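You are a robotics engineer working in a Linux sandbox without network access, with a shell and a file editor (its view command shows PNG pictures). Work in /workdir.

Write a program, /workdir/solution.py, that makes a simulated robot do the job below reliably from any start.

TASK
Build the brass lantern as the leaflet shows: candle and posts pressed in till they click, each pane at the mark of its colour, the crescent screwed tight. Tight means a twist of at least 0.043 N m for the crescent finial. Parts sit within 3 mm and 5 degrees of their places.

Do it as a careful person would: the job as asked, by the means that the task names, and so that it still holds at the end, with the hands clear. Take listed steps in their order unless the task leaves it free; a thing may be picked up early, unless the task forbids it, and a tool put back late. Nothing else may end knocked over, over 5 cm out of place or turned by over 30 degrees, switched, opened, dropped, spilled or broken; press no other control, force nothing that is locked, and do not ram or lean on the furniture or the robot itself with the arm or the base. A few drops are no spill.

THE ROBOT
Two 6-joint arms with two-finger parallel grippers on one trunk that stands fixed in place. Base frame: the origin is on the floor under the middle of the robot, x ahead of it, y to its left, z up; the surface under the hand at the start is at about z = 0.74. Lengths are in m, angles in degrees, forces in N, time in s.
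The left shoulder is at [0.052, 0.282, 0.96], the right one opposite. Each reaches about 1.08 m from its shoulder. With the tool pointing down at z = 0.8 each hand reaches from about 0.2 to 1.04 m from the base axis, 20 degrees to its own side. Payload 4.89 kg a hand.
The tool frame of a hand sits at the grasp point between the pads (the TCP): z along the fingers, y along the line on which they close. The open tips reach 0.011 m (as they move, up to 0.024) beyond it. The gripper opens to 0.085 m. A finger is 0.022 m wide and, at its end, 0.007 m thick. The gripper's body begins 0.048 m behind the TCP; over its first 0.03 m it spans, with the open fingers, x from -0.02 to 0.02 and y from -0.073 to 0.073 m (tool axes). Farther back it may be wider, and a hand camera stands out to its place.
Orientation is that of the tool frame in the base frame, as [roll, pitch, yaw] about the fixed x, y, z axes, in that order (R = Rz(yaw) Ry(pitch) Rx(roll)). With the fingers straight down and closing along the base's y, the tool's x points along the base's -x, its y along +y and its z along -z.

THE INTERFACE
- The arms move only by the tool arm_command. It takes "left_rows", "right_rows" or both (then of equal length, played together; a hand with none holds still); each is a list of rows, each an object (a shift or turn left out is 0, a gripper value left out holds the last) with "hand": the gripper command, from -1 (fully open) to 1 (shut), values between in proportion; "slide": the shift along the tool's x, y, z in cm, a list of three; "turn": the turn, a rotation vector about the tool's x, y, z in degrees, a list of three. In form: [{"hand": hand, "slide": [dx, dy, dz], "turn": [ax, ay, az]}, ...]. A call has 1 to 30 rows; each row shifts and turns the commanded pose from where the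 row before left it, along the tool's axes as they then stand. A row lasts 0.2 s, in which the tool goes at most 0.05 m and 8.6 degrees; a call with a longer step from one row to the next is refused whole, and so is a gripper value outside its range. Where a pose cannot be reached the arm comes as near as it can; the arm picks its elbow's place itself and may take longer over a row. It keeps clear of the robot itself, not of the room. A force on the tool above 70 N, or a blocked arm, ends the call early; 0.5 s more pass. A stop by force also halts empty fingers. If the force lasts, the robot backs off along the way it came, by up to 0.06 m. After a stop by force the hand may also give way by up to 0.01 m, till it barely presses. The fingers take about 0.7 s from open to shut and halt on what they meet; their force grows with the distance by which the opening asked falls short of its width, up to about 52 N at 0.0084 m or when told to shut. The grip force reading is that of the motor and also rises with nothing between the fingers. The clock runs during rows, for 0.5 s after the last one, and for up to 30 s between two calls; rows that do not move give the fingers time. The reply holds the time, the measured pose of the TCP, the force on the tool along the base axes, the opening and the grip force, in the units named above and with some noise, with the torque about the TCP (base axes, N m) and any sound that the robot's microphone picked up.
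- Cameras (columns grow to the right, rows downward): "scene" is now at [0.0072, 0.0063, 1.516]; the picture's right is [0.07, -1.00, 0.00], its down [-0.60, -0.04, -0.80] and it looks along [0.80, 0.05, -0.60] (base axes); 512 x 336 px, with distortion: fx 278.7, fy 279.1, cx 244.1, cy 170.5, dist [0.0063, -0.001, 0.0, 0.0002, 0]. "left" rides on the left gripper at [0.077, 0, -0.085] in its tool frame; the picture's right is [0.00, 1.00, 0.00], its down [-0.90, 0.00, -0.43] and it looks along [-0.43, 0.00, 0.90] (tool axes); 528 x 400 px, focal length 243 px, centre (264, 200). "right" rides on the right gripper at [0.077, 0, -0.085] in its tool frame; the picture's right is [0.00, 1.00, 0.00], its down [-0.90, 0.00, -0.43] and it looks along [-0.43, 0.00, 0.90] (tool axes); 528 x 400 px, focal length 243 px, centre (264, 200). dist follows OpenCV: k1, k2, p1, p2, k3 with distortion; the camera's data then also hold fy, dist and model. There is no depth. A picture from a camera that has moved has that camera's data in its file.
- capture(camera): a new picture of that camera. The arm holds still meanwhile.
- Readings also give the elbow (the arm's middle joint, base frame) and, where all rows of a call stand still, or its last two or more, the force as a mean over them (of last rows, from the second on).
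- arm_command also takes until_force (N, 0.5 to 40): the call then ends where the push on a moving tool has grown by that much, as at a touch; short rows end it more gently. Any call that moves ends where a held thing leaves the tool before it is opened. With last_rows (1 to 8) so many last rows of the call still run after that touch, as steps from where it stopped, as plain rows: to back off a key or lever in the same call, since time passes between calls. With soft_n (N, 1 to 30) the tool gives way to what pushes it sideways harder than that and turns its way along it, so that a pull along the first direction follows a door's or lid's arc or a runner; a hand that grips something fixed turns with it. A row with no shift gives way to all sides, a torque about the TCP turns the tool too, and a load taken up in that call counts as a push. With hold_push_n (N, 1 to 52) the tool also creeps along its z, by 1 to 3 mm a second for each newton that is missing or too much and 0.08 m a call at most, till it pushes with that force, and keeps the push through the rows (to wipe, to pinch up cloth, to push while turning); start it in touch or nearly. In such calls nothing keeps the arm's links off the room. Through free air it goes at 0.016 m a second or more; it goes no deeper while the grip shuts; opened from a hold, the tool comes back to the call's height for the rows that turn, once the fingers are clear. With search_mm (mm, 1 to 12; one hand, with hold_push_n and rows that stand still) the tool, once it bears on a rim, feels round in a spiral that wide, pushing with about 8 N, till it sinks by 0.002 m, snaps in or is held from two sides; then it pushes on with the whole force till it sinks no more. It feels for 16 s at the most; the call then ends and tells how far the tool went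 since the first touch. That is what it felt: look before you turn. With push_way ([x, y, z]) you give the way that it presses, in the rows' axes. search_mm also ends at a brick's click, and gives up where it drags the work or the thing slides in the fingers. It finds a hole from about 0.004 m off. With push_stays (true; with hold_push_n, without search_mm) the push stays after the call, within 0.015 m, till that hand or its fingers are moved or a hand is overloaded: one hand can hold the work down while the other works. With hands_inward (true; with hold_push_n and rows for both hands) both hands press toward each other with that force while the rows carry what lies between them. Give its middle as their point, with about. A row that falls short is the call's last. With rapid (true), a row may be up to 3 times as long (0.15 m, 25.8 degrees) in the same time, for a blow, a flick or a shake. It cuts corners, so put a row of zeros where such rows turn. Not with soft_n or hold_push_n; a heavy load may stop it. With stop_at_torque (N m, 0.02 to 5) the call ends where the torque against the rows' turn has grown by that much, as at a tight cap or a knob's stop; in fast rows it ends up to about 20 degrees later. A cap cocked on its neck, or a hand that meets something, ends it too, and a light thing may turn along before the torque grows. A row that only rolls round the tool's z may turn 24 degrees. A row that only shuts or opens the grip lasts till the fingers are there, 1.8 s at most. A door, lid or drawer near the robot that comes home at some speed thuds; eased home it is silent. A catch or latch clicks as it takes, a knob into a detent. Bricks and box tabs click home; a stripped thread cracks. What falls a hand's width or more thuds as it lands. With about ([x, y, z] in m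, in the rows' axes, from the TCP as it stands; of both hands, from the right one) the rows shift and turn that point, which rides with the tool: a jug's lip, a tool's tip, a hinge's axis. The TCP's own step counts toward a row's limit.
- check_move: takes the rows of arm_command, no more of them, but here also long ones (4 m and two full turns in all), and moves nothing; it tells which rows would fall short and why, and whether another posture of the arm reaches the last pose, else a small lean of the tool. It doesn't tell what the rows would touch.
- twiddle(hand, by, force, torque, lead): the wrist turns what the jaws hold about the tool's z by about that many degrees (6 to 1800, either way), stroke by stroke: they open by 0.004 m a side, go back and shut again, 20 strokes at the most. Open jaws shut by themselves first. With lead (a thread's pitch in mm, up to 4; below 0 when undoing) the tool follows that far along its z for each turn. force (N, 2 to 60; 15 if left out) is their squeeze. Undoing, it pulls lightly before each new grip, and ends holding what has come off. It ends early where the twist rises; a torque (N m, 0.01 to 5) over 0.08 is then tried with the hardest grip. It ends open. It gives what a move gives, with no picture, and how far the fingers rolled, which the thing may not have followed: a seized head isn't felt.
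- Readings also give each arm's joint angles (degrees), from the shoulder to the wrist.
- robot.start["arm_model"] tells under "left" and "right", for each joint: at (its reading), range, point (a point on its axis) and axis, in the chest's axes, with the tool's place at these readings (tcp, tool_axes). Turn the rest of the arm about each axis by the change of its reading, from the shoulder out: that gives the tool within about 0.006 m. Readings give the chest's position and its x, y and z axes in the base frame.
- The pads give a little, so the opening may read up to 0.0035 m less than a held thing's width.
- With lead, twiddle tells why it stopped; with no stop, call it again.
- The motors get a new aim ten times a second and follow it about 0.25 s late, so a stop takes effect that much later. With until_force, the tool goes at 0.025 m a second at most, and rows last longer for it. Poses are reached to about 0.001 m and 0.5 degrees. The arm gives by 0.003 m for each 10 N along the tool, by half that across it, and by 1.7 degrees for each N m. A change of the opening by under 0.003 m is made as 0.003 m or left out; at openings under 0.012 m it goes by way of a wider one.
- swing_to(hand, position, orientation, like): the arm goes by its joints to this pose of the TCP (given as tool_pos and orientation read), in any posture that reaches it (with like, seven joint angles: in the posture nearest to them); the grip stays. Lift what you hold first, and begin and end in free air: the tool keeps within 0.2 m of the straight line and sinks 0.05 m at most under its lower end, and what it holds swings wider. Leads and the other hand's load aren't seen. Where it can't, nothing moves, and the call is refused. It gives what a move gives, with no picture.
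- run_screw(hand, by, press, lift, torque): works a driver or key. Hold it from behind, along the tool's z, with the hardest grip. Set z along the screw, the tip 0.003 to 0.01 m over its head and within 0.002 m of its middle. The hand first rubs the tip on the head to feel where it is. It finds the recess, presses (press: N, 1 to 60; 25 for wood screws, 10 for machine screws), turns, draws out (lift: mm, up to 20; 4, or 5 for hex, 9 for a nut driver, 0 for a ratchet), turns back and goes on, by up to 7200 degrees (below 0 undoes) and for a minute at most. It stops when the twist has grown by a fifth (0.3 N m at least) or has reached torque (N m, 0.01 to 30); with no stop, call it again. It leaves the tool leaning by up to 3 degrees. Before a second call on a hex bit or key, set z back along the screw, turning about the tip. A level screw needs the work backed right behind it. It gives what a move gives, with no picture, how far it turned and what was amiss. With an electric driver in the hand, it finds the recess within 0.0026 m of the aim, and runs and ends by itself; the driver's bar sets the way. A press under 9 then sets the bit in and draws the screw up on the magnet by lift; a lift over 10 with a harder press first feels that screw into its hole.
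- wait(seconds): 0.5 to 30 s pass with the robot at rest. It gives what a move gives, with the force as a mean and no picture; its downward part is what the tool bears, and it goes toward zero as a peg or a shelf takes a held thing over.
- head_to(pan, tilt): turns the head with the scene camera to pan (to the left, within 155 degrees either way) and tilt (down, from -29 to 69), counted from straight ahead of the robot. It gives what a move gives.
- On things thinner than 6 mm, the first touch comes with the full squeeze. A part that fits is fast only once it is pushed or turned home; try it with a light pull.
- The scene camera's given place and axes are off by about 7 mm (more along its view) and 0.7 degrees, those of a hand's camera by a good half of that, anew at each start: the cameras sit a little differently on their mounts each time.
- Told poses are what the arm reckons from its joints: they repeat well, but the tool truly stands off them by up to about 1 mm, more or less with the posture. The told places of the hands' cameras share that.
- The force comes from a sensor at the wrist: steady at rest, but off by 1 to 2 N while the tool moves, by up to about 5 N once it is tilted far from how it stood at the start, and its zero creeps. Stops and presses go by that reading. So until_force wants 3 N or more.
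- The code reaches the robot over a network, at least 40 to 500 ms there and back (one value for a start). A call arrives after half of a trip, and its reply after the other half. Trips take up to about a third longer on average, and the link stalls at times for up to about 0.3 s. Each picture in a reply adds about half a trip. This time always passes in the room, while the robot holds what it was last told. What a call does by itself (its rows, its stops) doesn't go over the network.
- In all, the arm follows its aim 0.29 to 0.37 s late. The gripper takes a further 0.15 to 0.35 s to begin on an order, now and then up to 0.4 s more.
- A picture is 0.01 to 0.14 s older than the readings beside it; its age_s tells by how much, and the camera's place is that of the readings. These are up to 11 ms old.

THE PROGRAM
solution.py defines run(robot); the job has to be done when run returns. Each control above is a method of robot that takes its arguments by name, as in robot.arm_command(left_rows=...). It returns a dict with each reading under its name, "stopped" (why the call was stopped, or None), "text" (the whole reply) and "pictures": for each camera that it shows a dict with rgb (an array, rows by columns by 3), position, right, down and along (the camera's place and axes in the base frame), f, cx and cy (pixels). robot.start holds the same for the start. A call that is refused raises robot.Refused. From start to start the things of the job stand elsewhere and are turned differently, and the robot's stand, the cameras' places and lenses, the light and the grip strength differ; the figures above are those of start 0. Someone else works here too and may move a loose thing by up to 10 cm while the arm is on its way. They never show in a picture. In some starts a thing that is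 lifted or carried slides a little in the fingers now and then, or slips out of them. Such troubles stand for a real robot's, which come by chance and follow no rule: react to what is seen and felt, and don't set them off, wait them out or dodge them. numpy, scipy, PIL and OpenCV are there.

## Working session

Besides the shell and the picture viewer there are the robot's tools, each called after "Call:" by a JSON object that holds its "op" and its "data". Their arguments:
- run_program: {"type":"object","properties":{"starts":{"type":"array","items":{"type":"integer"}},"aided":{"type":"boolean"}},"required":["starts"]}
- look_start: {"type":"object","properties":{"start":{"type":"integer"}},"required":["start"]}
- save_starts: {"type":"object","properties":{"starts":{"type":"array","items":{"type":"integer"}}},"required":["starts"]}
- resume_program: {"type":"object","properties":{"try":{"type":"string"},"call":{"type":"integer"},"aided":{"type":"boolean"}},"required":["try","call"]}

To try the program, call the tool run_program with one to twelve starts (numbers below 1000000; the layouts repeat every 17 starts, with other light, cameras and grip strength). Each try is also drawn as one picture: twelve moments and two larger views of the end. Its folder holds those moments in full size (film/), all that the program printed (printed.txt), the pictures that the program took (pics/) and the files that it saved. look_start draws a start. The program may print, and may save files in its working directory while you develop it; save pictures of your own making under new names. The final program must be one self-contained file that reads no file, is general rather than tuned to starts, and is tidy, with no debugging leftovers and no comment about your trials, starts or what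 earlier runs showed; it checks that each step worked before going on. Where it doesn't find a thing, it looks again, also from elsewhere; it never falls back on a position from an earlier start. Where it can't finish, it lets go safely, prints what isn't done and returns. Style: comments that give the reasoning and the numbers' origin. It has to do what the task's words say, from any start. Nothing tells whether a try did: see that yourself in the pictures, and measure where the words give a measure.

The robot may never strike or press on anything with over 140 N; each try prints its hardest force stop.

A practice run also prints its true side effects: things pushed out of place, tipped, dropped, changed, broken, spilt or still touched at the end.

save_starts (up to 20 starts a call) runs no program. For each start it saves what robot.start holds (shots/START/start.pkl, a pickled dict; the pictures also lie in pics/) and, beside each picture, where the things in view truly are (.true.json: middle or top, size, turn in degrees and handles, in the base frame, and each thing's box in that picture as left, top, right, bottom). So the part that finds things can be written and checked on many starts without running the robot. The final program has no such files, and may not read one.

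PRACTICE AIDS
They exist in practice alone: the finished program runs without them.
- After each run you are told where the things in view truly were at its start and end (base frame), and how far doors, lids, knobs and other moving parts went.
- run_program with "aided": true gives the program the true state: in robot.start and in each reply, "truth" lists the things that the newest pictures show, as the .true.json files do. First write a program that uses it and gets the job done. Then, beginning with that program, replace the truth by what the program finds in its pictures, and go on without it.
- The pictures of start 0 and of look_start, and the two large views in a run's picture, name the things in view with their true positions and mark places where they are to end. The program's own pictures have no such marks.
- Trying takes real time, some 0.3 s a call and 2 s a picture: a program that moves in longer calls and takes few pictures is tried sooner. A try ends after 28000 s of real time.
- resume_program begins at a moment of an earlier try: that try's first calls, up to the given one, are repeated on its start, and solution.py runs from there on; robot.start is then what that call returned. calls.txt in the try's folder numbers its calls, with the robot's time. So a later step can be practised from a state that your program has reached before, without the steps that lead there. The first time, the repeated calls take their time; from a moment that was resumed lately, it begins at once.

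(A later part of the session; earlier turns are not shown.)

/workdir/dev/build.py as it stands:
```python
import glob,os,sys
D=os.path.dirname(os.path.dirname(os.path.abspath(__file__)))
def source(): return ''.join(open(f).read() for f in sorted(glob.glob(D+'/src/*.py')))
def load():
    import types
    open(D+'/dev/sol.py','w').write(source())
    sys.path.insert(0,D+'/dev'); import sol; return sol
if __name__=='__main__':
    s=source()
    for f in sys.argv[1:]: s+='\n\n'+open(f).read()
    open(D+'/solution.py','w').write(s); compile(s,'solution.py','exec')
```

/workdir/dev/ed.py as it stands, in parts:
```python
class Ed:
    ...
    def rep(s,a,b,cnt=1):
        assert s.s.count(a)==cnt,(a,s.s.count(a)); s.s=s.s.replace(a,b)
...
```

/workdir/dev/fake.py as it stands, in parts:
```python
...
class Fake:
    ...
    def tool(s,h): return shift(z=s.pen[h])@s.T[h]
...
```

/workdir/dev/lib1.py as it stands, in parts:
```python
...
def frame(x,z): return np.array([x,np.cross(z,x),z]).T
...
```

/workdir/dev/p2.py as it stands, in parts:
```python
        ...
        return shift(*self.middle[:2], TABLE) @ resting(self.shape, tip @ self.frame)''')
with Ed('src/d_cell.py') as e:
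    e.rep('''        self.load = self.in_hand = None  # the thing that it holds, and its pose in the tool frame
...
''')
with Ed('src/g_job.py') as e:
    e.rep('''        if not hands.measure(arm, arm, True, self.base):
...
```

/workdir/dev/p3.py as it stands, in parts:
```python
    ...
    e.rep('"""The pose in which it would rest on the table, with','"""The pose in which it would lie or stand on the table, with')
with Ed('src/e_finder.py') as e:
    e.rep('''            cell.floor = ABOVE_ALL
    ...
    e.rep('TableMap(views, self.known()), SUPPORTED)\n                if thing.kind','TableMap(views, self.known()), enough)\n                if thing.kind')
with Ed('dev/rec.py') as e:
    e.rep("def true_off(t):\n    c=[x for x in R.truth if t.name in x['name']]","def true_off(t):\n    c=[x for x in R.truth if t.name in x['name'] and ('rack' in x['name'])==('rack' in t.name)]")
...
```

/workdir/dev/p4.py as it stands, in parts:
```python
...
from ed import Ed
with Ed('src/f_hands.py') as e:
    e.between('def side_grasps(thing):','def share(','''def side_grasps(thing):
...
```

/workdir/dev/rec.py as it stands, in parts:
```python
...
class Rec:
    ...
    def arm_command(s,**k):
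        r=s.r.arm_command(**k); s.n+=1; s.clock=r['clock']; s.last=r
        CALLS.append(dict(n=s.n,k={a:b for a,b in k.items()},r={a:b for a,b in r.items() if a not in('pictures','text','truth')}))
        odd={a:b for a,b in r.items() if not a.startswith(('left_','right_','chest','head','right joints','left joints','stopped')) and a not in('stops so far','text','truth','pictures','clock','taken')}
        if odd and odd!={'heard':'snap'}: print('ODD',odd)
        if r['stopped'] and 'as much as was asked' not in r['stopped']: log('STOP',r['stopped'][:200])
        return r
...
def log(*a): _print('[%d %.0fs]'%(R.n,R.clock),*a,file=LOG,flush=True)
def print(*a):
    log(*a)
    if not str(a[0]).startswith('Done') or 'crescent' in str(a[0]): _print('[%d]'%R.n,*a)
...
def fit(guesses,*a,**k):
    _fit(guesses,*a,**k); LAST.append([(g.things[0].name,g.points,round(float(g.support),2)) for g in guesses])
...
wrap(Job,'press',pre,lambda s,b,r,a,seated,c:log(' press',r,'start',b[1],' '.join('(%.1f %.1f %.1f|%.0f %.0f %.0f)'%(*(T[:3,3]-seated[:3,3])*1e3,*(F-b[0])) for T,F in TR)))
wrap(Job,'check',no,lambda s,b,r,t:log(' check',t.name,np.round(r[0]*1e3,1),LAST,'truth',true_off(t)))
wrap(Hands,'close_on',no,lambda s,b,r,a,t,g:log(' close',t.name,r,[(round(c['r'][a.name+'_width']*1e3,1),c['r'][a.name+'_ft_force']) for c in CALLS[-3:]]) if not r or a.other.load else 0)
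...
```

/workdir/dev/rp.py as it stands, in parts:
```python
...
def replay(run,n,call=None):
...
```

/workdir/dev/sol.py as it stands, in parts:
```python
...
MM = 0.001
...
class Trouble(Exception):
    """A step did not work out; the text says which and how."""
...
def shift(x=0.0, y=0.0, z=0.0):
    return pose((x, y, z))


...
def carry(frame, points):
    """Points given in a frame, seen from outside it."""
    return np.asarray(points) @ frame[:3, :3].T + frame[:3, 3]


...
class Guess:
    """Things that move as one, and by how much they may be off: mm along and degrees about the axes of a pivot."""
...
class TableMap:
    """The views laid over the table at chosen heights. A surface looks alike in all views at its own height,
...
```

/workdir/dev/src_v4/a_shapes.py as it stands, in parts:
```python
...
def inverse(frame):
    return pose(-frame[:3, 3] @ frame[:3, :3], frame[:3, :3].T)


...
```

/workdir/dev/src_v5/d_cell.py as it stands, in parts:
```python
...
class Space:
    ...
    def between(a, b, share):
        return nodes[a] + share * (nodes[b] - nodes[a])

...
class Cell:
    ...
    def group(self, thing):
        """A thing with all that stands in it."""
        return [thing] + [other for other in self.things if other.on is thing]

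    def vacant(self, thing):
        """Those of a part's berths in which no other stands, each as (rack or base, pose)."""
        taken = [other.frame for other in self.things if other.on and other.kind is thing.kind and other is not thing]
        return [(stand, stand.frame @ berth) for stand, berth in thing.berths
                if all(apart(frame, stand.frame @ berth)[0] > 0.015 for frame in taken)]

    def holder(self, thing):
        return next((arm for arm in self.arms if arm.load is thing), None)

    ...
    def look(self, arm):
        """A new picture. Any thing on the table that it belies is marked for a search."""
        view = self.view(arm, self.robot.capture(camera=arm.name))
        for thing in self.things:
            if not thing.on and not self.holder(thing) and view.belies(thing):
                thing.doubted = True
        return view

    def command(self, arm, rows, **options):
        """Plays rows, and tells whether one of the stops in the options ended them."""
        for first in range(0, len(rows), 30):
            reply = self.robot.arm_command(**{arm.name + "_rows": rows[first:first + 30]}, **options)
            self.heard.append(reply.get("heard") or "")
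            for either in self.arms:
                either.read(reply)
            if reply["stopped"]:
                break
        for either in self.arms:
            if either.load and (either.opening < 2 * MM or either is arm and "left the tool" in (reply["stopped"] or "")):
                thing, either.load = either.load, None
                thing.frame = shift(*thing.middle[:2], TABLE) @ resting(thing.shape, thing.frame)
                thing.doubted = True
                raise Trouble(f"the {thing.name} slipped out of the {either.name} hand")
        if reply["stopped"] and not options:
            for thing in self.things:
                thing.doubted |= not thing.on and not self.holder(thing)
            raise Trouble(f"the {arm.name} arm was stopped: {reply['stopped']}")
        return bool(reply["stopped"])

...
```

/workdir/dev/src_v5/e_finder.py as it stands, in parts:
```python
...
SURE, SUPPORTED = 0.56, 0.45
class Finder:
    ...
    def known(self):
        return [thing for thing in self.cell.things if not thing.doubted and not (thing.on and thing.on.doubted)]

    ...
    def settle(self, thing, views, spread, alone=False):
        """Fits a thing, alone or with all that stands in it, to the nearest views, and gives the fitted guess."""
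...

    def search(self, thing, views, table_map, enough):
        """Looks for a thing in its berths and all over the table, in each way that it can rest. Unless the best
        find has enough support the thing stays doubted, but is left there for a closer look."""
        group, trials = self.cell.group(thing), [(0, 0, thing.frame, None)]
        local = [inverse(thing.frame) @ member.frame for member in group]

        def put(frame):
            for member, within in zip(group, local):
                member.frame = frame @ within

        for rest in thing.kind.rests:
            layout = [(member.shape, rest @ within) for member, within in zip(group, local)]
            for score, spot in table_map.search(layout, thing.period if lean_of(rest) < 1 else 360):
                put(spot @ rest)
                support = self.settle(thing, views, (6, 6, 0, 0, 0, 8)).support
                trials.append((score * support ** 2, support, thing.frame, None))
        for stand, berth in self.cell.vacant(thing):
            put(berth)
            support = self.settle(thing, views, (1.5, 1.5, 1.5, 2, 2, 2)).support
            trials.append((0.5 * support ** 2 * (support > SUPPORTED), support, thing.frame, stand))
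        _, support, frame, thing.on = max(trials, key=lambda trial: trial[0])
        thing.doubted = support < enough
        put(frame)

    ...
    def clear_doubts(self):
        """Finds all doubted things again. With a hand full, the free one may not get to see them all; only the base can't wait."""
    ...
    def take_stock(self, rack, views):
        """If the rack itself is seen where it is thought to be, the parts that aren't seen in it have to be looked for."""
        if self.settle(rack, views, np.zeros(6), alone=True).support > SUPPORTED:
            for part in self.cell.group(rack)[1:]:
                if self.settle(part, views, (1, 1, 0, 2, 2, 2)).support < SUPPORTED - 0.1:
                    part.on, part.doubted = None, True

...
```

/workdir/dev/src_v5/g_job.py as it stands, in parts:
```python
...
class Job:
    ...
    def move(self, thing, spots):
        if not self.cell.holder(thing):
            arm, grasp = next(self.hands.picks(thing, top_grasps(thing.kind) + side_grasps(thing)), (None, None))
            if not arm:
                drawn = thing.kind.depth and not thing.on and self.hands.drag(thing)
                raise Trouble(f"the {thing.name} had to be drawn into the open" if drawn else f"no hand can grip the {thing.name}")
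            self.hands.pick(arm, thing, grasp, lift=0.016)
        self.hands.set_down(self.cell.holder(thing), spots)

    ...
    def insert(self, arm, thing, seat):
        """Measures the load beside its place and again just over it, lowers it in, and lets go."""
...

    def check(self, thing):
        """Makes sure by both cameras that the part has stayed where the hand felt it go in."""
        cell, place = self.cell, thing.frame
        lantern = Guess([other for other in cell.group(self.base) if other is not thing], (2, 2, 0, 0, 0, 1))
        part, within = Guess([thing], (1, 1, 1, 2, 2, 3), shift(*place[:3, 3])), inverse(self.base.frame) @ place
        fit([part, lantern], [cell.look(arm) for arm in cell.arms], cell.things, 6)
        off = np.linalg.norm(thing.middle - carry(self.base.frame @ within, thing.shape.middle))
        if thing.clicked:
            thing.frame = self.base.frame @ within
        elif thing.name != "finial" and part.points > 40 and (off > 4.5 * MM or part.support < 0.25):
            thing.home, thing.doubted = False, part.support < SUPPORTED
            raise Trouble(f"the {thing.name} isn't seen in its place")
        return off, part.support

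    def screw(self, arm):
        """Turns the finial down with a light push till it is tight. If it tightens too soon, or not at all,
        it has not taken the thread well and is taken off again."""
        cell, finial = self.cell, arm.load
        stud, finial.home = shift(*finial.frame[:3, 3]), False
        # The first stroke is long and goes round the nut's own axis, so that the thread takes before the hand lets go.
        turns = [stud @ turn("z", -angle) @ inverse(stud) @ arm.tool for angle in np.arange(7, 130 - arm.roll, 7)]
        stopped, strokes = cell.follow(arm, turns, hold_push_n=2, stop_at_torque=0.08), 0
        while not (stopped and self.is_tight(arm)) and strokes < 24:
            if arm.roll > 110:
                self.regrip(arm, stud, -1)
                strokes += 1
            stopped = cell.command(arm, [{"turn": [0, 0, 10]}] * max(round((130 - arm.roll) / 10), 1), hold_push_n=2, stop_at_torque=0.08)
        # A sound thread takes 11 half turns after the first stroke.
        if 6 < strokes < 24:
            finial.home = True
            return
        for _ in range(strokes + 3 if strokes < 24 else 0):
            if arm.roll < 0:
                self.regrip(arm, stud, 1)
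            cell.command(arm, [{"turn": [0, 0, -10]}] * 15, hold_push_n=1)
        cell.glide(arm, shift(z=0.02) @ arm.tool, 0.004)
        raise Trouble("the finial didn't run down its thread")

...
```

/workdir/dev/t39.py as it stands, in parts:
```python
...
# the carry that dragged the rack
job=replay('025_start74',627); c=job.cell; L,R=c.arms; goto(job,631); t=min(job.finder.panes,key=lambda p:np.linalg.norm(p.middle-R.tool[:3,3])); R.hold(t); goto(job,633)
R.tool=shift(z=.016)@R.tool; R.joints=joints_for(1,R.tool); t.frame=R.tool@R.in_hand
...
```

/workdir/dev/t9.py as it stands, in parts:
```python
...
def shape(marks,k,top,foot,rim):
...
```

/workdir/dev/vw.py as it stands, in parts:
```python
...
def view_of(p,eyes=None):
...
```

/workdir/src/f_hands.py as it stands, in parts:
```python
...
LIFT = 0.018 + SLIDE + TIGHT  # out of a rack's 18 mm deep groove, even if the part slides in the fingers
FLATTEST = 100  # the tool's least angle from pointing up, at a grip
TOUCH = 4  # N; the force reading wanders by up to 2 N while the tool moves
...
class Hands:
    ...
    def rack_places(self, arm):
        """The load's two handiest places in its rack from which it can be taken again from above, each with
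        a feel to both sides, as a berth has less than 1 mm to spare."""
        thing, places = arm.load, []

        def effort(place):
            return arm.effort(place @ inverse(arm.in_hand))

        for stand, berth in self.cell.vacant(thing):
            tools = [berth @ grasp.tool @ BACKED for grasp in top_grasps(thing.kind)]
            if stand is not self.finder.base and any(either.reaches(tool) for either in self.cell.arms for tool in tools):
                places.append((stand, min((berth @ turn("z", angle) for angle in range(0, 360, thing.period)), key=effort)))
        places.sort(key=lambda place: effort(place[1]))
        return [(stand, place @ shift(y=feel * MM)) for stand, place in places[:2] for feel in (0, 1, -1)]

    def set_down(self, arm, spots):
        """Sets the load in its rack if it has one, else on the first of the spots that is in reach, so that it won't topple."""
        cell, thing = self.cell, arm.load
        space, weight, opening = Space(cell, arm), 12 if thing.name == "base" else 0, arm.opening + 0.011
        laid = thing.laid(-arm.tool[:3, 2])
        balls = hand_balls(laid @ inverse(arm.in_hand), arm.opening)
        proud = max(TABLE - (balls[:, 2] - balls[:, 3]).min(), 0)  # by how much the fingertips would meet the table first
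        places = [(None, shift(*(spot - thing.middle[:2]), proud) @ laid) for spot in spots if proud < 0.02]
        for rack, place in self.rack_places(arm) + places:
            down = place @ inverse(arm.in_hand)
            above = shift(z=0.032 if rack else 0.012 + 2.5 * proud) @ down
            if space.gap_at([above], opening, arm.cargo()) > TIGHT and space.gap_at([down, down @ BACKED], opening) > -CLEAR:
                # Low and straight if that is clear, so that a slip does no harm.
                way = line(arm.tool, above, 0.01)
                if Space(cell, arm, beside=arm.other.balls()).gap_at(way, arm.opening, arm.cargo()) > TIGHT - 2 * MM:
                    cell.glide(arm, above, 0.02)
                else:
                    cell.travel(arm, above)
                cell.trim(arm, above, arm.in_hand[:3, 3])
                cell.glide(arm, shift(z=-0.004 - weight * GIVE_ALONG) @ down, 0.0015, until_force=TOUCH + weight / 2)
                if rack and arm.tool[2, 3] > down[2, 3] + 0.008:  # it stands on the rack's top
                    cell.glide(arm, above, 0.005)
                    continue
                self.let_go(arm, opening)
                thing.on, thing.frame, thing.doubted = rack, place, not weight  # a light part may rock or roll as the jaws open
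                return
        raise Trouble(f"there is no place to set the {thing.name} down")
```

```bash
cd /workdir; python - <<'E'
import sys; sys.path.insert(0,'dev')
from ed import Ed
with Ed('src/d_cell.py') as e:
    e.rep("""        for first in range(0, len(rows), 30):
            reply = self.robot.arm_command(""","""        opening = arm.opening
        for first in range(0, len(rows), 30):
            reply = self.robot.arm_command(""")
    e.rep("""        for either in self.arms:
            if either.load and (either.opening < 2 * MM or either is arm and "left the tool" in (reply["stopped"] or "")):
""","""        # A stop halts the fingers, so after one they may be empty without having shut.
        emptied = reply["stopped"] and ("left the tool" in reply["stopped"] or arm.opening < opening - 3 * MM)
        for either in self.arms:
            if either.load and (either.opening < 2 * MM or either is arm and emptied):
""")
    e.rep("""                thing.doubted |= not thing.on and not self.holder(thing)
""","""                pushed = np.linalg.norm(thing.middle - arm.tool[:3, 3]) < thing.shape.radius + 0.15
                thing.doubted |= pushed and not thing.on and not self.holder(thing)
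""")
with Ed('src/e_finder.py') as e:
    e.rep("""    def search(self, thing, views, table_map, enough):""","""    def standing(self, part, views):
        \"\"\"The support for a part in its berth. In a rack it counts double, as brass hardly shows against wood.\"\"\"
        support = self.settle(part, views, (1.5, 1.5, 1.5, 2, 2, 2)).support
        return support if part.on is self.base else min(2 * support, 1)

    def search(self, thing, views, table_map, enough):""")
    e.rep("""        for stand, berth in self.cell.vacant(thing):
            put(berth)
            support = self.settle(thing, views, (1.5, 1.5, 1.5, 2, 2, 2)).support
            trials.append((0.5 * support ** 2 * (support > SUPPORTED), support, thing.frame, stand))
""","""        for thing.on, thing.frame in self.cell.vacant(thing):
            support = self.standing(thing, views)
            trials.append((0.5 * support ** 2 * (support > SUPPORTED), support, thing.frame, thing.on))
""")
    e.rep("""                if self.settle(part, views, (1, 1, 0, 2, 2, 2)).support < SUPPORTED - 0.1:""","""                if self.standing(part, views) < SUPPORTED:""")
with Ed('src/f_hands.py') as e:
    e.rep("""FLATTEST = 100""","""LOW = 0.024  # a carry from which a part falls harmlessly, while the fingers would still pass over the base's rim
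FLATTEST = 100""")
    e.rep("""0.032 if rack else 0.012 + 2.5 * proud""","""0.032 if rack else LOW + 2 * proud""")
with Ed('src/g_job.py') as e:
    e.rep("lift=0.016","lift=LOW")
    e.between("    def check(self, thing):","    def screw(self, arm):",'''    def check(self, thing):
        """Makes sure by both cameras, and in doubt from more sides, that the part has stayed where it was felt to go in."""
        cell, within = self.cell, inverse(self.base.frame) @ thing.frame

        def astray():
            return np.linalg.norm(thing.middle - carry(self.base.frame @ within, thing.shape.middle)) > 4.5 * MM

        lantern = Guess([other for other in cell.group(self.base) if other is not thing], (2, 2, 0, 0, 0, 1))
        part = Guess([thing], (1, 1, 1, 2, 2, 3), shift(*thing.frame[:3, 3]))
        fit([part, lantern], [cell.look(arm) for arm in cell.arms], cell.things, 6)
        if thing.clicked:
            thing.frame = self.base.frame @ within
        elif thing.name != "finial" and part.points > 40 and (astray() or part.support < 0.25):
            thing.home, thing.doubted = False, True
            self.finder.clear_doubts()
            if thing.on is not self.base or astray():
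                raise Trouble(f"the {thing.name} isn't seen in its place")
            thing.home = True

''')
with Ed('dev/rec.py') as e:
    e.rep("log(' check',t.name,np.round(r[0]*1e3,1),LAST,","log(' check',t.name,LAST[:3],")
E
grep -n "def check" -A22 src/g_job.py | tail -8; cd dev; export OMP_NUM_THREADS=1 OPENBLAS_NUM_THREADS=1; cat > t42.py <<'E'
from rp import *
job=replay('027_start87',441); f=job.finder; eyes={}; V=[view_of(p,eyes) for p in job.P if 431<p['n']<=441]
t=min(f.panes,key=lambda p:np.linalg.norm(p.middle-[.888,-.205,.8])); t.doubted=True
f.search(t,V,TableMap(V,f.known()),SURE); print(t.doubted,t.middle*1e3,t.on and t.on.name,t.frame[:3,2])
job=replay('025_start74',675); c=job.cell; f=job.finder; eyes={}; V=[view_of(p,eyes) for p in job.P if 657<p['n']<=667]; rack=c.things[2]; rack.doubted=True
f.search(rack,V,TableMap(V,f.known()),SURE); print(rack.doubted,[f.standing(p,V) for p in c.group(rack)[1:]])
f.take_stock(rack,V); print([p.doubted for p in f.panes])
E
python t42.py
```

```text
280-            if thing.on is not self.base or astray():
281-                raise Trouble(f"the {thing.name} isn't seen in its place")
282-            thing.home = True
283-
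284-    def screw(self, arm):
285-        """Turns the finial down with a light push till it is tight. If it tightens too soon, or not at all,
286-        it has not taken the thread well and is taken off again."""
287-        cell, finial = self.cell, arm.load
True [ 887.23 -206.07  797.79] pane rack [-0.05  0.01  1.  ]
True [1, 1, 1, np.float64(0.16753037553478772), np.float64(0.11662654938690845)]
[False, False, False, False, True, True]
```

```bash
cd /workdir; python dev/build.py dev/rec.py; rm -rf dev/src_v6; cp -r src dev/src_v6
```

```text
(no output)
```

Call:
{"op": "run_program", "data": {"starts": [98,99,100,102,103,104,105,107,109,121,90,87], "aided": true}}

```text
start 98: the program ran to its end; ended at 1527 s after 729 calls; force stops 0; side effects: none; picture: runs/028_start98/film.png
truly, at the start (base frame, m): lantern base middle [0.857, 0.011, 0.754], turned -86.0 degrees; red pane middle [0.794, -0.228, 0.798], turned -77.0 degrees; green pane middle [0.885, -0.34, 0.798], turned -77.0 degrees; blue pane middle [0.808, -0.291, 0.798], turned -77.0 degrees; red pane middle [0.871, -0.277, 0.798], turned -77.0 degrees; green pane middle [0.823, -0.355, 0.798], turned -77.0 degrees; blue pane middle [0.857, -0.214, 0.798], turned -77.0 degrees; lantern crown middle [0.989, 0.194, 0.747], turned -81.0 degrees; lantern dome middle [0.994, -0.138, 0.781], turned 94.0 degrees; battery candle middle [0.692, 0.068, 0.758], turned 28.0 degrees; lantern post middle [0.79, 0.374, 0.806], turned -98.0 degrees; lantern post middle [0.782, 0.32, 0.806], turned -98.0 degrees; lantern post middle [0.774, 0.265, 0.806], turned -98.0 degrees; lantern post middle [0.846, 0.366, 0.806], turned -98.0 degrees; lantern post middle [0.838, 0.312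, 0.806], turned -98.0 degrees; lantern post middle [0.83, 0.257, 0.806], turned -98.0 degrees
truly, at the end (base frame, m): lantern base middle [0.723, 0.017, 0.754], turned -89.0 degrees; red pane middle [0.697, 0.06, 0.802], turned -148.0 degrees; red pane middle [0.749, -0.026, 0.802], turned 31.0 degrees; green pane middle [0.673, 0.015, 0.802], turned -88.0 degrees; blue pane middle [0.699, -0.027, 0.802], turned -28.0 degrees; lantern crown middle [0.723, 0.017, 0.855], turned -90.0 degrees; lantern dome middle [0.723, 0.017, 0.896], turned 88.0 degrees; lantern post middle [0.774, -0.011, 0.811], turned -120.0 degrees; lantern post middle [0.673, -0.013, 0.811], turned -120.0 degrees; lantern post middle [0.724, -0.041, 0.811], turned -120.0 degrees; lantern post middle [0.722, 0.075, 0.811], turned -119.0 degrees; lantern post middle [0.672, 0.045, 0.811], turned -117.0 degrees; crescent finial middle [0.723, 0.017, 0.952], turned -61.0 degrees; drilled block middle [0.81, 0.316, 0.752], turned -98.0 degrees; grooved block middle [0.84, -0.284, 0.753], turned -77.0 degrees
[537] Trying again: the grip missed the crown.
[583] Trying again: the dome slipped out of the right hand.
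[727] Done: crescent.

start 99: the program ran to its end; ended at 1444 s after 719 calls; force stops 0; side effects: none; picture: runs/028_start99/film.png
truly, at the start (base frame, m): lantern base middle [0.863, -0.06, 0.754], turned -94.0 degrees; red pane middle [0.719, -0.314, 0.798], turned -73.0 degrees; green pane middle [0.819, -0.419, 0.798], turned -73.0 degrees; blue pane middle [0.739, -0.376, 0.798], turned -73.0 degrees; red pane middle [0.8, -0.357, 0.798], turned -73.0 degrees; green pane middle [0.758, -0.438, 0.798], turned -73.0 degrees; blue pane middle [0.78, -0.295, 0.798], turned -73.0 degrees; lantern crown middle [0.998, 0.132, 0.747], turned -98.0 degrees; lantern dome middle [1.01, -0.309, 0.781], turned 148.0 degrees; battery candle middle [0.736, 0.021, 0.758], turned -174.0 degrees; lantern post middle [0.828, 0.277, 0.806], turned -118.0 degrees; lantern post middle [0.802, 0.229, 0.806], turned -118.0 degrees; lantern post middle [0.776, 0.18, 0.806], turned -118.0 degrees; lantern post middle [0.878, 0.251, 0.806], turned -118.0 degrees; lantern post middle [0.852, 0.202, 0.806], turned -118.0 degrees; lantern post middle [0.826, 0.154, 0.806], turned -118.0 degrees
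truly, at the end (base frame, m): lantern base middle [0.703, -0.108, 0.754], turned -95.0 degrees; red pane middle [0.681, -0.063, 0.802], turned -155.0 degrees; red pane middle [0.723, -0.153, 0.802], turned 25.0 degrees; green pane middle [0.653, -0.103, 0.802], turned -95.0 degrees; blue pane middle [0.675, -0.15, 0.802], turned -35.0 degrees; lantern crown middle [0.702, -0.108, 0.855], turned -95.0 degrees; lantern dome middle [0.702, -0.108, 0.896], turned 143.0 degrees; battery candle middle [0.703, -0.108, 0.784], turned -17.0 degrees; lantern post middle [0.655, -0.075, 0.811], turned 176.0 degrees; lantern post middle [0.65, -0.133, 0.811], turned -167.0 degrees; lantern post middle [0.698, -0.166, 0.811], turned 175.0 degrees; lantern post middle [0.707, -0.05, 0.811], turned -155.0 degrees; crescent finial middle [0.702, -0.108, 0.952], turned -65.0 degrees; grooved block middle [0.769, -0.367, 0.753], turned -73.0 degrees; drilled block middle [0.827, 0.216, 0.752], turned -118.0 degrees
[64] Trying again: the base slipped out of the right hand.
[115] Trying again: the candle isn't where it was.
[717] Done: crescent.

start 100: the program ran to its end; ended at 1461 s after 743 calls; force stops 0; side effects: none; picture: runs/028_start100/film.png
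truly, at the start (base frame, m): lantern base middle [0.752, -0.037, 0.754], turned 85.0 degrees; red pane middle [0.706, -0.225, 0.798], turned -58.0 degrees; green pane middle [0.828, -0.302, 0.798], turned -58.0 degrees; blue pane middle [0.74, -0.281, 0.798], turned -58.0 degrees; red pane middle [0.794, -0.247, 0.798], turned -58.0 degrees; green pane middle [0.774, -0.336, 0.798], turned -58.0 degrees; blue pane middle [0.76, -0.192, 0.798], turned -58.0 degrees; lantern crown middle [0.956, 0.071, 0.747], turned 174.0 degrees; lantern dome middle [0.938, -0.264, 0.781], turned -99.0 degrees; battery candle middle [0.716, 0.123, 0.758], turned 101.0 degrees; lantern post middle [0.763, 0.35, 0.806], turned -120.0 degrees; lantern post middle [0.736, 0.302, 0.806], turned -120.0 degrees; lantern post middle [0.709, 0.254, 0.806], turned -120.0 degrees; lantern post middle [0.812, 0.322, 0.806], turned -120.0 degrees; lantern post middle [0.785, 0.274, 0.806], turned -120.0 degrees; lantern post middle [0.757, 0.226, 0.806], turned -120.0 degrees
truly, at the end (base frame, m): lantern base middle [0.723, -0.024, 0.754], turned 77.0 degrees; red pane middle [0.708, 0.024, 0.802], turned -163.0 degrees; red pane middle [0.738, -0.072, 0.802], turned 18.0 degrees; green pane middle [0.674, -0.013, 0.802], turned -102.0 degrees; blue pane middle [0.69, -0.061, 0.802], turned -43.0 degrees; lantern crown middle [0.723, -0.024, 0.855], turned -164.0 degrees; lantern dome middle [0.723, -0.024, 0.896], turned -106.0 degrees; lantern post middle [0.681, 0.015, 0.811], turned -161.0 degrees; lantern post middle [0.668, -0.041, 0.811], turned 155.0 degrees; lantern post middle [0.71, -0.081, 0.811], turned 168.0 degrees; lantern post middle [0.736, 0.033, 0.811], turned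 -163.0 degrees; lantern post middle [0.766, -0.063, 0.811], turned -163.0 degrees; crescent finial middle [0.723, -0.024, 0.952], turned -75.0 degrees; drilled block middle [0.76, 0.288, 0.752], turned -120.0 degrees; grooved block middle [0.767, -0.264, 0.753], turned -58.0 degrees
[477] Trying again: the pane didn't go in.
[741] Done: crescent.

start 102: the program ran to its end; ended at 1472 s after 695 calls; force stops 0; side effects: none; picture: runs/028_start102/film.png
truly, at the start (base frame, m): lantern base middle [0.859, -0.035, 0.754], turned -99.0 degrees; red pane middle [0.835, -0.198, 0.798], turned -95.0 degrees; green pane middle [0.888, -0.333, 0.798], turned -95.0 degrees; blue pane middle [0.83, -0.263, 0.798], turned -95.0 degrees; red pane middle [0.893, -0.268, 0.798], turned -95.0 degrees; green pane middle [0.824, -0.328, 0.798], turned -95.0 degrees; blue pane middle [0.899, -0.204, 0.798], turned -95.0 degrees; lantern crown middle [0.995, 0.154, 0.747], turned 96.0 degrees; lantern dome middle [1.006, -0.22, 0.781], turned 52.0 degrees; battery candle middle [0.801, 0.097, 0.758], turned -140.0 degrees; lantern post middle [0.798, 0.333, 0.806], turned -93.0 degrees; lantern post middle [0.795, 0.278, 0.806], turned -93.0 degrees; lantern post middle [0.793, 0.223, 0.806], turned -93.0 degrees; lantern post middle [0.854, 0.331, 0.806], turned -93.0 degrees; lantern post middle [0.851, 0.276, 0.806], turned -93.0 degrees; lantern post middle [0.849, 0.221, 0.806], turned -93.0 degrees
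truly, at the end (base frame, m): lantern base middle [0.682, -0.025, 0.754], turned -100.0 degrees; red pane middle [0.7, -0.071, 0.802], turned 20.0 degrees; green pane middle [0.633, -0.015, 0.802], turned -100.0 degrees; blue pane middle [0.65, -0.063, 0.802], turned -40.0 degrees; lantern crown middle [0.682, -0.024, 0.855], turned 139.0 degrees; lantern dome middle [0.682, -0.024, 0.896], turned 77.0 degrees; lantern post middle [0.726, -0.062, 0.811], turned -130.0 degrees; lantern post middle [0.627, -0.044, 0.811], turned -159.0 degrees; lantern post middle [0.672, -0.082, 0.811], turned -160.0 degrees; lantern post middle [0.692, 0.033, 0.811], turned -130.0 degrees; lantern post middle [0.637, 0.013, 0.811], turned -98.0 degrees; crescent finial middle [0.682, -0.024, 0.952], turned 107.0 degrees; drilled block middle [0.823, 0.277, 0.752], turned -93.0 degrees; grooved block middle [0.861, -0.266, 0.753], turned -95.0 degrees
[547] Trying again: the finial slipped out of the right hand.
[570] Trying again: the finial slipped out of the right hand.
[693] Done: crescent.

start 103: the program ran to its end; ended at 1296 s after 686 calls; force stops 0; side effects: none; picture: runs/028_start103/film.png
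truly, at the start (base frame, m): lantern base middle [0.861, 0.01, 0.754], turned -97.0 degrees; red pane middle [0.763, -0.146, 0.798], turned -90.0 degrees; green pane middle [0.827, -0.276, 0.798], turned -90.0 degrees; blue pane middle [0.763, -0.211, 0.798], turned -90.0 degrees; red pane middle [0.827, -0.211, 0.798], turned -90.0 degrees; green pane middle [0.763, -0.276, 0.798], turned -90.0 degrees; blue pane middle [0.827, -0.146, 0.798], turned -90.0 degrees; lantern crown middle [0.993, 0.222, 0.747], turned 84.0 degrees; lantern dome middle [1.027, -0.056, 0.781], turned 164.0 degrees; battery candle middle [0.778, 0.146, 0.758], turned -27.0 degrees; lantern post middle [0.816, 0.349, 0.806], turned -97.0 degrees; lantern post middle [0.809, 0.294, 0.806], turned -97.0 degrees; lantern post middle [0.802, 0.24, 0.806], turned -97.0 degrees; lantern post middle [0.871, 0.342, 0.806], turned -97.0 degrees; lantern post middle [0.865, 0.287, 0.806], turned -97.0 degrees; lantern post middle [0.858, 0.233, 0.806], turned -97.0 degrees
truly, at the end (base frame, m): lantern base middle [0.702, 0.017, 0.754], turned -103.0 degrees; red pane middle [0.687, 0.065, 0.802], turned -163.0 degrees; blue pane middle [0.736, 0.054, 0.802], turned -43.0 degrees; red pane middle [0.716, -0.031, 0.802], turned 17.0 degrees; green pane middle [0.653, 0.028, 0.802], turned -103.0 degrees; blue pane middle [0.667, -0.019, 0.802], turned -43.0 degrees; lantern crown middle [0.702, 0.017, 0.855], turned 16.0 degrees; lantern dome middle [0.702, 0.017, 0.896], turned -166.0 degrees; battery candle middle [0.702, 0.017, 0.784], turned 105.0 degrees; lantern post middle [0.744, -0.022, 0.811], turned -101.0 degrees; lantern post middle [0.646, 0.001, 0.811], turned -102.0 degrees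; lantern post middle [0.689, -0.039, 0.811], turned -74.0 degrees; lantern post middle [0.715, 0.074, 0.811], turned -133.0 degrees; lantern post middle [0.757, 0.034, 0.811], turned -104.0 degrees; lantern post middle [0.659, 0.057, 0.811], turned -133.0 degrees; crescent finial middle [0.702, 0.017, 0.952], turned -16.0 degrees
[684] Done: crescent.

start 104: the program ran to its end; ended at 1525 s after 730 calls; force stops 0; side effects: none; picture: runs/028_start104/film.png
truly, at the start (base frame, m): lantern base middle [0.843, -0.029, 0.754], turned -114.0 degrees; red pane middle [0.888, -0.204, 0.798], turned -82.0 degrees; green pane middle [0.969, -0.324, 0.798], turned -82.0 degrees; blue pane middle [0.897, -0.269, 0.798], turned -82.0 degrees; red pane middle [0.96, -0.26, 0.798], turned -82.0 degrees; green pane middle [0.906, -0.333, 0.798], turned -82.0 degrees; blue pane middle [0.952, -0.196, 0.798], turned -82.0 degrees; lantern crown middle [1.016, 0.137, 0.747], turned -87.0 degrees; lantern dome middle [1.003, -0.039, 0.781], turned -98.0 degrees; battery candle middle [0.855, 0.162, 0.758], turned -85.0 degrees; lantern post middle [0.845, 0.368, 0.806], turned -80.0 degrees; lantern post middle [0.854, 0.314, 0.806], turned -80.0 degrees; lantern post middle [0.864, 0.259, 0.806], turned -80.0 degrees; lantern post middle [0.9, 0.378, 0.806], turned -80.0 degrees; lantern post middle [0.91, 0.324, 0.806], turned -80.0 degrees; lantern post middle [0.919, 0.269, 0.806], turned -80.0 degrees
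truly, at the end (base frame, m): lantern base middle [0.723, 0.061, 0.754], turned -114.0 degrees; red pane middle [0.729, 0.009, 0.802], turned -174.0 degrees; green pane middle [0.677, 0.082, 0.802], turned 66.0 degrees; blue pane middle [0.682, 0.032, 0.802], turned -54.0 degrees; lantern crown middle [0.723, 0.061, 0.855], turned -115.0 degrees; lantern dome middle [0.723, 0.061, 0.896], turned -117.0 degrees; battery candle middle [0.723, 0.061, 0.784], turned 123.0 degrees; lantern post middle [0.699, 0.008, 0.811], turned -113.0 degrees; lantern post middle [0.665, 0.055, 0.811], turned -115.0 degrees; lantern post middle [0.757, 0.014, 0.811], turned -84.0 degrees; lantern post middle [0.689, 0.108, 0.811], turned -118.0 degrees; lantern post middle [0.746, 0.114, 0.811], turned -83.0 degrees; crescent finial middle [0.723, 0.061, 0.952], turned -58.0 degrees; drilled block middle [0.882, 0.319, 0.752], turned -80.0 degrees
[418] Trying again: the pane had to be moved to where it can be gripped well.
[471] Trying again: the pane had to be moved to where it can be gripped well.
[525] Trying again: the pane had to be moved to where it can be gripped well.
[728] Done: crescent.

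start 105: the program ran to its end; ended at 1336 s after 689 calls; force stops 0; side effects: none; picture: runs/028_start105/film.png
truly, at the start (base frame, m): lantern base middle [0.91, -0.183, 0.754], turned 81.0 degrees; red pane middle [0.89, -0.376, 0.798], turned -111.0 degrees; green pane middle [0.904, -0.52, 0.798], turned -111.0 degrees; blue pane middle [0.867, -0.436, 0.798], turned -111.0 degrees; red pane middle [0.927, -0.459, 0.798], turned -111.0 degrees; green pane middle [0.844, -0.497, 0.798], turned -111.0 degrees; blue pane middle [0.95, -0.398, 0.798], turned -111.0 degrees; lantern crown middle [0.989, 0.031, 0.747], turned -94.0 degrees; lantern dome middle [1.056, -0.123, 0.781], turned 84.0 degrees; battery candle middle [0.697, -0.098, 0.758], turned -121.0 degrees; lantern post middle [0.785, 0.188, 0.806], turned -93.0 degrees; lantern post middle [0.783, 0.133, 0.806], turned -93.0 degrees; lantern post middle [0.78, 0.078, 0.806], turned -93.0 degrees; lantern post middle [0.841, 0.186, 0.806], turned -93.0 degrees; lantern post middle [0.839, 0.131, 0.806], turned -93.0 degrees; lantern post middle [0.836, 0.076, 0.806], turned -93.0 degrees
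truly, at the end (base frame, m): lantern base middle [0.619, 0.082, 0.754], turned 75.0 degrees; red pane middle [0.631, 0.033, 0.802], turned 15.0 degrees; green pane middle [0.571, 0.094, 0.802], turned -105.0 degrees; blue pane middle [0.584, 0.048, 0.802], turned -45.0 degrees; lantern crown middle [0.619, 0.082, 0.855], turned -106.0 degrees; lantern dome middle [0.619, 0.082, 0.896], turned 72.0 degrees; lantern post middle [0.604, 0.026, 0.811], turned -75.0 degrees; lantern post middle [0.579, 0.123, 0.811], turned -75.0 degrees; lantern post middle [0.563, 0.067, 0.811], turned -74.0 degrees; lantern post middle [0.66, 0.04, 0.811], turned -105.0 degrees; lantern post middle [0.635, 0.138, 0.811], turned -76.0 degrees; crescent finial middle [0.619, 0.082, 0.952], turned -78.0 degrees; drilled block middle [0.811, 0.132, 0.752], turned -93.0 degrees
[510] Trying again: the grip missed the crown.
[687] Done: crescent.

start 107: the program ran to its end; ended at 1413 s after 682 calls; force stops 0; side effects: none; picture: runs/028_start107/film.png
truly, at the start (base frame, m): lantern base middle [0.885, -0.07, 0.754], turned -90.0 degrees; red pane middle [0.777, -0.312, 0.798], turned -93.0 degrees; green pane middle [0.834, -0.445, 0.798], turned -93.0 degrees; blue pane middle [0.774, -0.376, 0.798], turned -93.0 degrees; red pane middle [0.838, -0.38, 0.798], turned -93.0 degrees; green pane middle [0.771, -0.441, 0.798], turned -93.0 degrees; blue pane middle [0.841, -0.315, 0.798], turned -93.0 degrees; lantern crown middle [1.017, 0.232, 0.747], turned -12.0 degrees; lantern dome middle [0.946, -0.403, 0.781], turned 149.0 degrees; battery candle middle [0.873, 0.065, 0.758], turned 50.0 degrees; lantern post middle [0.82, 0.323, 0.806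], turned -107.0 degrees; lantern post middle [0.804, 0.27, 0.806], turned -107.0 degrees; lantern post middle [0.788, 0.217, 0.806], turned -107.0 degrees; lantern post middle [0.874, 0.306, 0.806], turned -107.0 degrees; lantern post middle [0.858, 0.253, 0.806], turned -107.0 degrees; lantern post middle [0.841, 0.201, 0.806], turned -107.0 degrees
truly, at the end (base frame, m): lantern base middle [0.723, -0.025, 0.754], turned -88.0 degrees; red pane middle [0.696, 0.018, 0.802], turned -148.0 degrees; red pane middle [0.749, -0.067, 0.802], turned 32.0 degrees; green pane middle [0.672, -0.027, 0.802], turned -88.0 degrees; blue pane middle [0.7, -0.069, 0.802], turned -28.0 degrees; lantern crown middle [0.723, -0.025, 0.855], turned 31.0 degrees; lantern dome middle [0.723, -0.025, 0.896], turned 149.0 degrees; battery candle middle [0.723, -0.025, 0.784], turned 121.0 degrees; lantern post middle [0.774, -0.052, 0.811], turned -147.0 degrees; lantern post middle [0.673, -0.055, 0.811], turned -119.0 degrees; lantern post middle [0.724, -0.083, 0.811], turned -119.0 degrees; lantern post middle [0.672, 0.003, 0.811], turned -118.0 degrees; crescent finial middle [0.723, -0.025, 0.952], turned -60.0 degrees; grooved block middle [0.806, -0.378, 0.753], turned -93.0 degrees; drilled block middle [0.831, 0.262, 0.752], turned -107.0 degrees
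[32] Trying again: the grip missed the base.
[680] Done: crescent.

start 109: the program ran to its end; ended at 1333 s after 686 calls; force stops 0; side effects: none; picture: runs/028_start109/film.png
truly, at the start (base frame, m): lantern base middle [0.913, -0.179, 0.754], turned -145.0 degrees; red pane middle [0.847, -0.369, 0.798], turned -90.0 degrees; green pane middle [0.912, -0.498, 0.798], turned -90.0 degrees; blue pane middle [0.848, -0.434, 0.798], turned -90.0 degrees; red pane middle [0.912, -0.433, 0.798], turned -90.0 degrees; green pane middle [0.848, -0.499, 0.798], turned -90.0 degrees; blue pane middle [0.911, -0.368, 0.798], turned -90.0 degrees; lantern crown middle [1.005, 0.018, 0.747], turned -90.0 degrees; lantern dome middle [0.734, -0.165, 0.781], turned -165.0 degrees; battery candle middle [0.897, 0.077, 0.758], turned -75.0 degrees; lantern post middle [0.73, 0.108, 0.806], turned -94.0 degrees; lantern post middle [0.727, 0.053, 0.806], turned -94.0 degrees; lantern post middle [0.724, -0.002, 0.806], turned -94.0 degrees; lantern post middle [0.786, 0.104, 0.806], turned -94.0 degrees; lantern post middle [0.783, 0.049, 0.806], turned -94.0 degrees; lantern post middle [0.779, -0.006, 0.806], turned -94.0 degrees
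truly, at the end (base frame, m): lantern base middle [0.681, -0.151, 0.754], turned -146.0 degrees; blue pane middle [0.631, -0.156, 0.802], turned -86.0 degrees; red pane middle [0.66, -0.197, 0.802], turned -26.0 degrees; green pane middle [0.653, -0.11, 0.802], turned -146.0 degrees; lantern crown middle [0.681, -0.151, 0.855], turned -87.0 degrees; lantern dome middle [0.681, -0.151, 0.896], turned -149.0 degrees; lantern post middle [0.633, -0.184, 0.811], turned -115.0 degrees; lantern post middle [0.685, -0.209, 0.811], turned -115.0 degrees; lantern post middle [0.676, -0.093, 0.811], turned -117.0 degrees; lantern post middle [0.729, -0.119, 0.811], turned -115.0 degrees; lantern post middle [0.628, -0.126, 0.811], turned -117.0 degrees; crescent finial middle [0.681, -0.151, 0.952], turned -89.0 degrees; grooved block middle [0.88, -0.433, 0.753], turned -90.0 degrees; drilled block middle [0.755, 0.051, 0.752], turned -94.0 degrees
[684] Done: crescent.

start 121: the program ran to its end; ended at 1435 s after 744 calls; force stops 0; side effects: none; picture: runs/028_start121/film.png
truly, at the start (base frame, m): lantern base middle [0.843, -0.029, 0.754], turned -114.0 degrees; red pane middle [0.888, -0.204, 0.798], turned -82.0 degrees; green pane middle [0.969, -0.324, 0.798], turned -82.0 degrees; blue pane middle [0.897, -0.269, 0.798], turned -82.0 degrees; red pane middle [0.96, -0.26, 0.798], turned -82.0 degrees; green pane middle [0.906, -0.333, 0.798], turned -82.0 degrees; blue pane middle [0.952, -0.196, 0.798], turned -82.0 degrees; lantern crown middle [1.016, 0.137, 0.747], turned -87.0 degrees; lantern dome middle [1.003, -0.039, 0.781], turned -98.0 degrees; battery candle middle [0.855, 0.162, 0.758], turned -85.0 degrees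; lantern post middle [0.845, 0.368, 0.806], turned -80.0 degrees; lantern post middle [0.854, 0.314, 0.806], turned -80.0 degrees; lantern post middle [0.864, 0.259, 0.806], turned -80.0 degrees; lantern post middle [0.9, 0.378, 0.806], turned -80.0 degrees; lantern post middle [0.91, 0.324, 0.806], turned -80.0 degrees; lantern post middle [0.919, 0.269, 0.806], turned -80.0 degrees
truly, at the end (base frame, m): lantern base middle [0.705, 0.08, 0.754], turned -116.0 degrees; red pane middle [0.708, 0.03, 0.802], turned -175.0 degrees; green pane middle [0.658, 0.103, 0.802], turned 64.0 degrees; blue pane middle [0.663, 0.051, 0.802], turned -56.0 degrees; lantern crown middle [0.705, 0.08, 0.855], turned -117.0 degrees; lantern dome middle [0.705, 0.08, 0.896], turned -119.0 degrees; lantern post middle [0.679, 0.028, 0.811], turned -116.0 degrees; lantern post middle [0.647, 0.076, 0.811], turned -117.0 degrees; lantern post middle [0.737, 0.032, 0.811], turned -83.0 degrees; lantern post middle [0.672, 0.128, 0.811], turned -116.0 degrees; crescent finial middle [0.705, 0.08, 0.952], turned -59.0 degrees; drilled block middle [0.882, 0.319, 0.752], turned -80.0 degrees
[29] Trying again: the base isn't where it was.
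[432] Trying again: the pane had to be moved to where it can be gripped well.
[486] Trying again: the pane had to be moved to where it can be gripped well.
[542] Trying again: the pane had to be moved to where it can be gripped well.
[654] ODD {'the left forearm leant on something, up to 24 N': ''}
[655] ODD {'the left forearm leant on something, up to 29 N': ''}
[656] ODD {'the left forearm leant on something, up to 28 N': ''}
[657] ODD {'the left forearm leant on something, up to 23 N': ''}
[658] ODD {'the left forearm leant on something, up to 23 N': ''}
[659] ODD {'the left forearm leant on something, up to 16 N': ''}
[742] Done: crescent.

start 90: the program ran to its end; ended at 1274 s after 675 calls; force stops 0; side effects: none; picture: runs/028_start90/film.png
truly, at the start (base frame, m): lantern base middle [0.885, -0.07, 0.754], turned -90.0 degrees; red pane middle [0.777, -0.312, 0.798], turned -93.0 degrees; green pane middle [0.834, -0.445, 0.798], turned -93.0 degrees; blue pane middle [0.774, -0.376, 0.798], turned -93.0 degrees; red pane middle [0.838, -0.38, 0.798], turned -93.0 degrees; green pane middle [0.771, -0.441, 0.798], turned -93.0 degrees; blue pane middle [0.841, -0.315, 0.798], turned -93.0 degrees; lantern crown middle [1.017, 0.232, 0.747], turned -12.0 degrees; lantern dome middle [0.946, -0.403, 0.781], turned 149.0 degrees; battery candle middle [0.873, 0.065, 0.758], turned 50.0 degrees; lantern post middle [0.82, 0.323, 0.806], turned -107.0 degrees; lantern post middle [0.804, 0.27, 0.806], turned -107.0 degrees; lantern post middle [0.788, 0.217, 0.806], turned -107.0 degrees; lantern post middle [0.874, 0.306, 0.806], turned -107.0 degrees; lantern post middle [0.858, 0.253, 0.806], turned -107.0 degrees; lantern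 post middle [0.841, 0.201, 0.806], turned -107.0 degrees
truly, at the end (base frame, m): lantern base middle [0.723, -0.024, 0.754], turned -91.0 degrees; red pane middle [0.698, 0.019, 0.802], turned -151.0 degrees; red pane middle [0.748, -0.067, 0.802], turned 29.0 degrees; green pane middle [0.673, -0.024, 0.802], turned -91.0 degrees; blue pane middle [0.698, -0.068, 0.802], turned -30.0 degrees; lantern crown middle [0.723, -0.024, 0.855], turned 28.0 degrees; lantern dome middle [0.723, -0.024, 0.896], turned 146.0 degrees; battery candle middle [0.723, -0.024, 0.784], turned 119.0 degrees; lantern post middle [0.773, -0.054, 0.811], turned -150.0 degrees; lantern post middle [0.672, -0.052, 0.811], turned -121.0 degrees; lantern post middle [0.722, -0.082, 0.811], turned -121.0 degrees; lantern post middle [0.724, 0.034, 0.811], turned -120.0 degrees; lantern post middle [0.673, 0.006, 0.811], turned -120.0 degrees; crescent finial middle [0.723, -0.024, 0.952], turned -63.0 degrees; grooved block middle [0.806, -0.378, 0.753], turned -93.0 degrees; drilled block middle [0.831, 0.262, 0.752], turned -107.0 degrees
[494] Trying again: the pane didn't go in.
[673] Done: crescent.

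start 87: the program ran to its end; ended at 1598 s after 757 calls; force stops 0; side effects: none; picture: runs/028_start87/film.png
truly, at the start (base frame, m): lantern base middle [0.843, -0.029, 0.754], turned -114.0 degrees; red pane middle [0.888, -0.204, 0.798], turned -82.0 degrees; green pane middle [0.969, -0.324, 0.798], turned -82.0 degrees; blue pane middle [0.897, -0.269, 0.798], turned -82.0 degrees; red pane middle [0.96, -0.26, 0.798], turned -82.0 degrees; green pane middle [0.906, -0.333, 0.798], turned -82.0 degrees; blue pane middle [0.952, -0.196, 0.798], turned -82.0 degrees; lantern crown middle [1.016, 0.137, 0.747], turned -87.0 degrees; lantern dome middle [1.003, -0.039, 0.781], turned -98.0 degrees; battery candle middle [0.855, 0.162, 0.758], turned -85.0 degrees; lantern post middle [0.845, 0.368, 0.806], turned -80.0 degrees; lantern post middle [0.854, 0.314, 0.806], turned -80.0 degrees; lantern post middle [0.864, 0.259, 0.806], turned -80.0 degrees; lantern post middle [0.9, 0.378, 0.806], turned -80.0 degrees; lantern post middle [0.91, 0.324, 0.806], turned -80.0 degrees; lantern post middle [0.919, 0.269, 0.806], turned -80.0 degrees
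truly, at the end (base frame, m): lantern base middle [0.703, 0.08, 0.754], turned -113.0 degrees; red pane middle [0.71, 0.031, 0.802], turned -173.0 degrees; green pane middle [0.657, 0.101, 0.802], turned 67.0 degrees; blue pane middle [0.663, 0.049, 0.802], turned -53.0 degrees; lantern crown middle [0.703, 0.08, 0.855], turned -54.0 degrees; lantern dome middle [0.703, 0.08, 0.896], turned -56.0 degrees; lantern post middle [0.68, 0.027, 0.811], turned -113.0 degrees; lantern post middle [0.646, 0.073, 0.811], turned -115.0 degrees; lantern post middle [0.738, 0.034, 0.811], turned -82.0 degrees; lantern post middle [0.668, 0.127, 0.811], turned -112.0 degrees; lantern post middle [0.726, 0.134, 0.811], turned -82.0 degrees; crescent finial middle [0.703, 0.08, 0.952], turned -56.0 degrees; drilled block middle [0.882, 0.319, 0.752], turned -80.0 degrees
'32 N'}
[718] ODD {'hardest press of base, trunk or arm so far': '32 N'}
[719] ODD {'hardest press of base, trunk or arm so far': '32 N'}
[720] ODD {'hardest press of base, trunk or arm so far': '32 N'}
[721] ODD {'hardest press of base, trunk or arm so far': '32 N'}
[722] ODD {'hardest press of base, trunk or arm so far': '32 N'}
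[723] ODD {'hardest press of base, trunk or arm so far': '32 N'}
[724] ODD {'hardest press of base, trunk or arm so far': '32 N'}
[725] ODD {'hardest press of base, trunk or arm so far': '32 N'}
[726] ODD {'hardest press of base, trunk or arm so far': '32 N'}
[727] ODD {'hardest press of base, trunk or arm so far': '32 N'}
[728] ODD {'hardest press of base, trunk or arm so far': '32 N'}
[729] ODD {'hardest press of base, trunk or arm so far': '32 N'}
[730] ODD {'hardest press of base, trunk or arm so far': '32 N'}
[731] ODD {'hardest press of base, trunk or arm so far': '32 N'}
[732] ODD {'hardest press of base, trunk or arm so far': '32 N'}
[733] ODD {'hardest press of base, trunk or arm so far': '32 N'}
[734] ODD {'hardest press of base, trunk or arm so far': '32 N'}
[735] ODD {'hardest press of base, trunk or arm so far': '32 N'}
[736] ODD {'hardest press of base, trunk or arm so far': '32 N'}
[737] ODD {'hardest press of base, trunk or arm so far': '32 N'}
[738] ODD {'hardest press of base, trunk or arm so far': '32 N'}
[739] ODD {'hardest press of base, trunk or arm so far': '32 N'}
[740] ODD {'hardest press of base, trunk or arm so far': '32 N'}
[741] ODD {'hardest press of base, trunk or arm so far': '32 N'}
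[742] ODD {'hardest press of base, trunk or arm so far': '32 N'}
[743] ODD {'hardest press of base, trunk or arm so far': '32 N'}
[744] ODD {'hardest press of base, trunk or arm so far': '32 N'}
[745] ODD {'hardest press of base, trunk or arm so far': '32 N'}
[746] ODD {'hardest press of base, trunk or arm so far': '32 N'}
[747] ODD {'hardest press of base, trunk or arm so far': '32 N'}
[748] ODD {'hardest press of base, trunk or arm so far': '32 N'}
[749] ODD {'hardest press of base, trunk or arm so far': '32 N'}
[750] ODD {'hardest press of base, trunk or arm so far': '32 N'}
[751] ODD {'hardest press of base, trunk or arm so far': '32 N'}
[752] ODD {'hardest press of base, trunk or arm so far': '32 N'}
[753] ODD {'hardest press of base, trunk or arm so far': '32 N'}
[755] Done: crescent.
[756] ODD {'hardest press of base, trunk or arm so far': '32 N'}
[757] ODD {'hardest press of base, trunk or arm so far': '32 N'}
```

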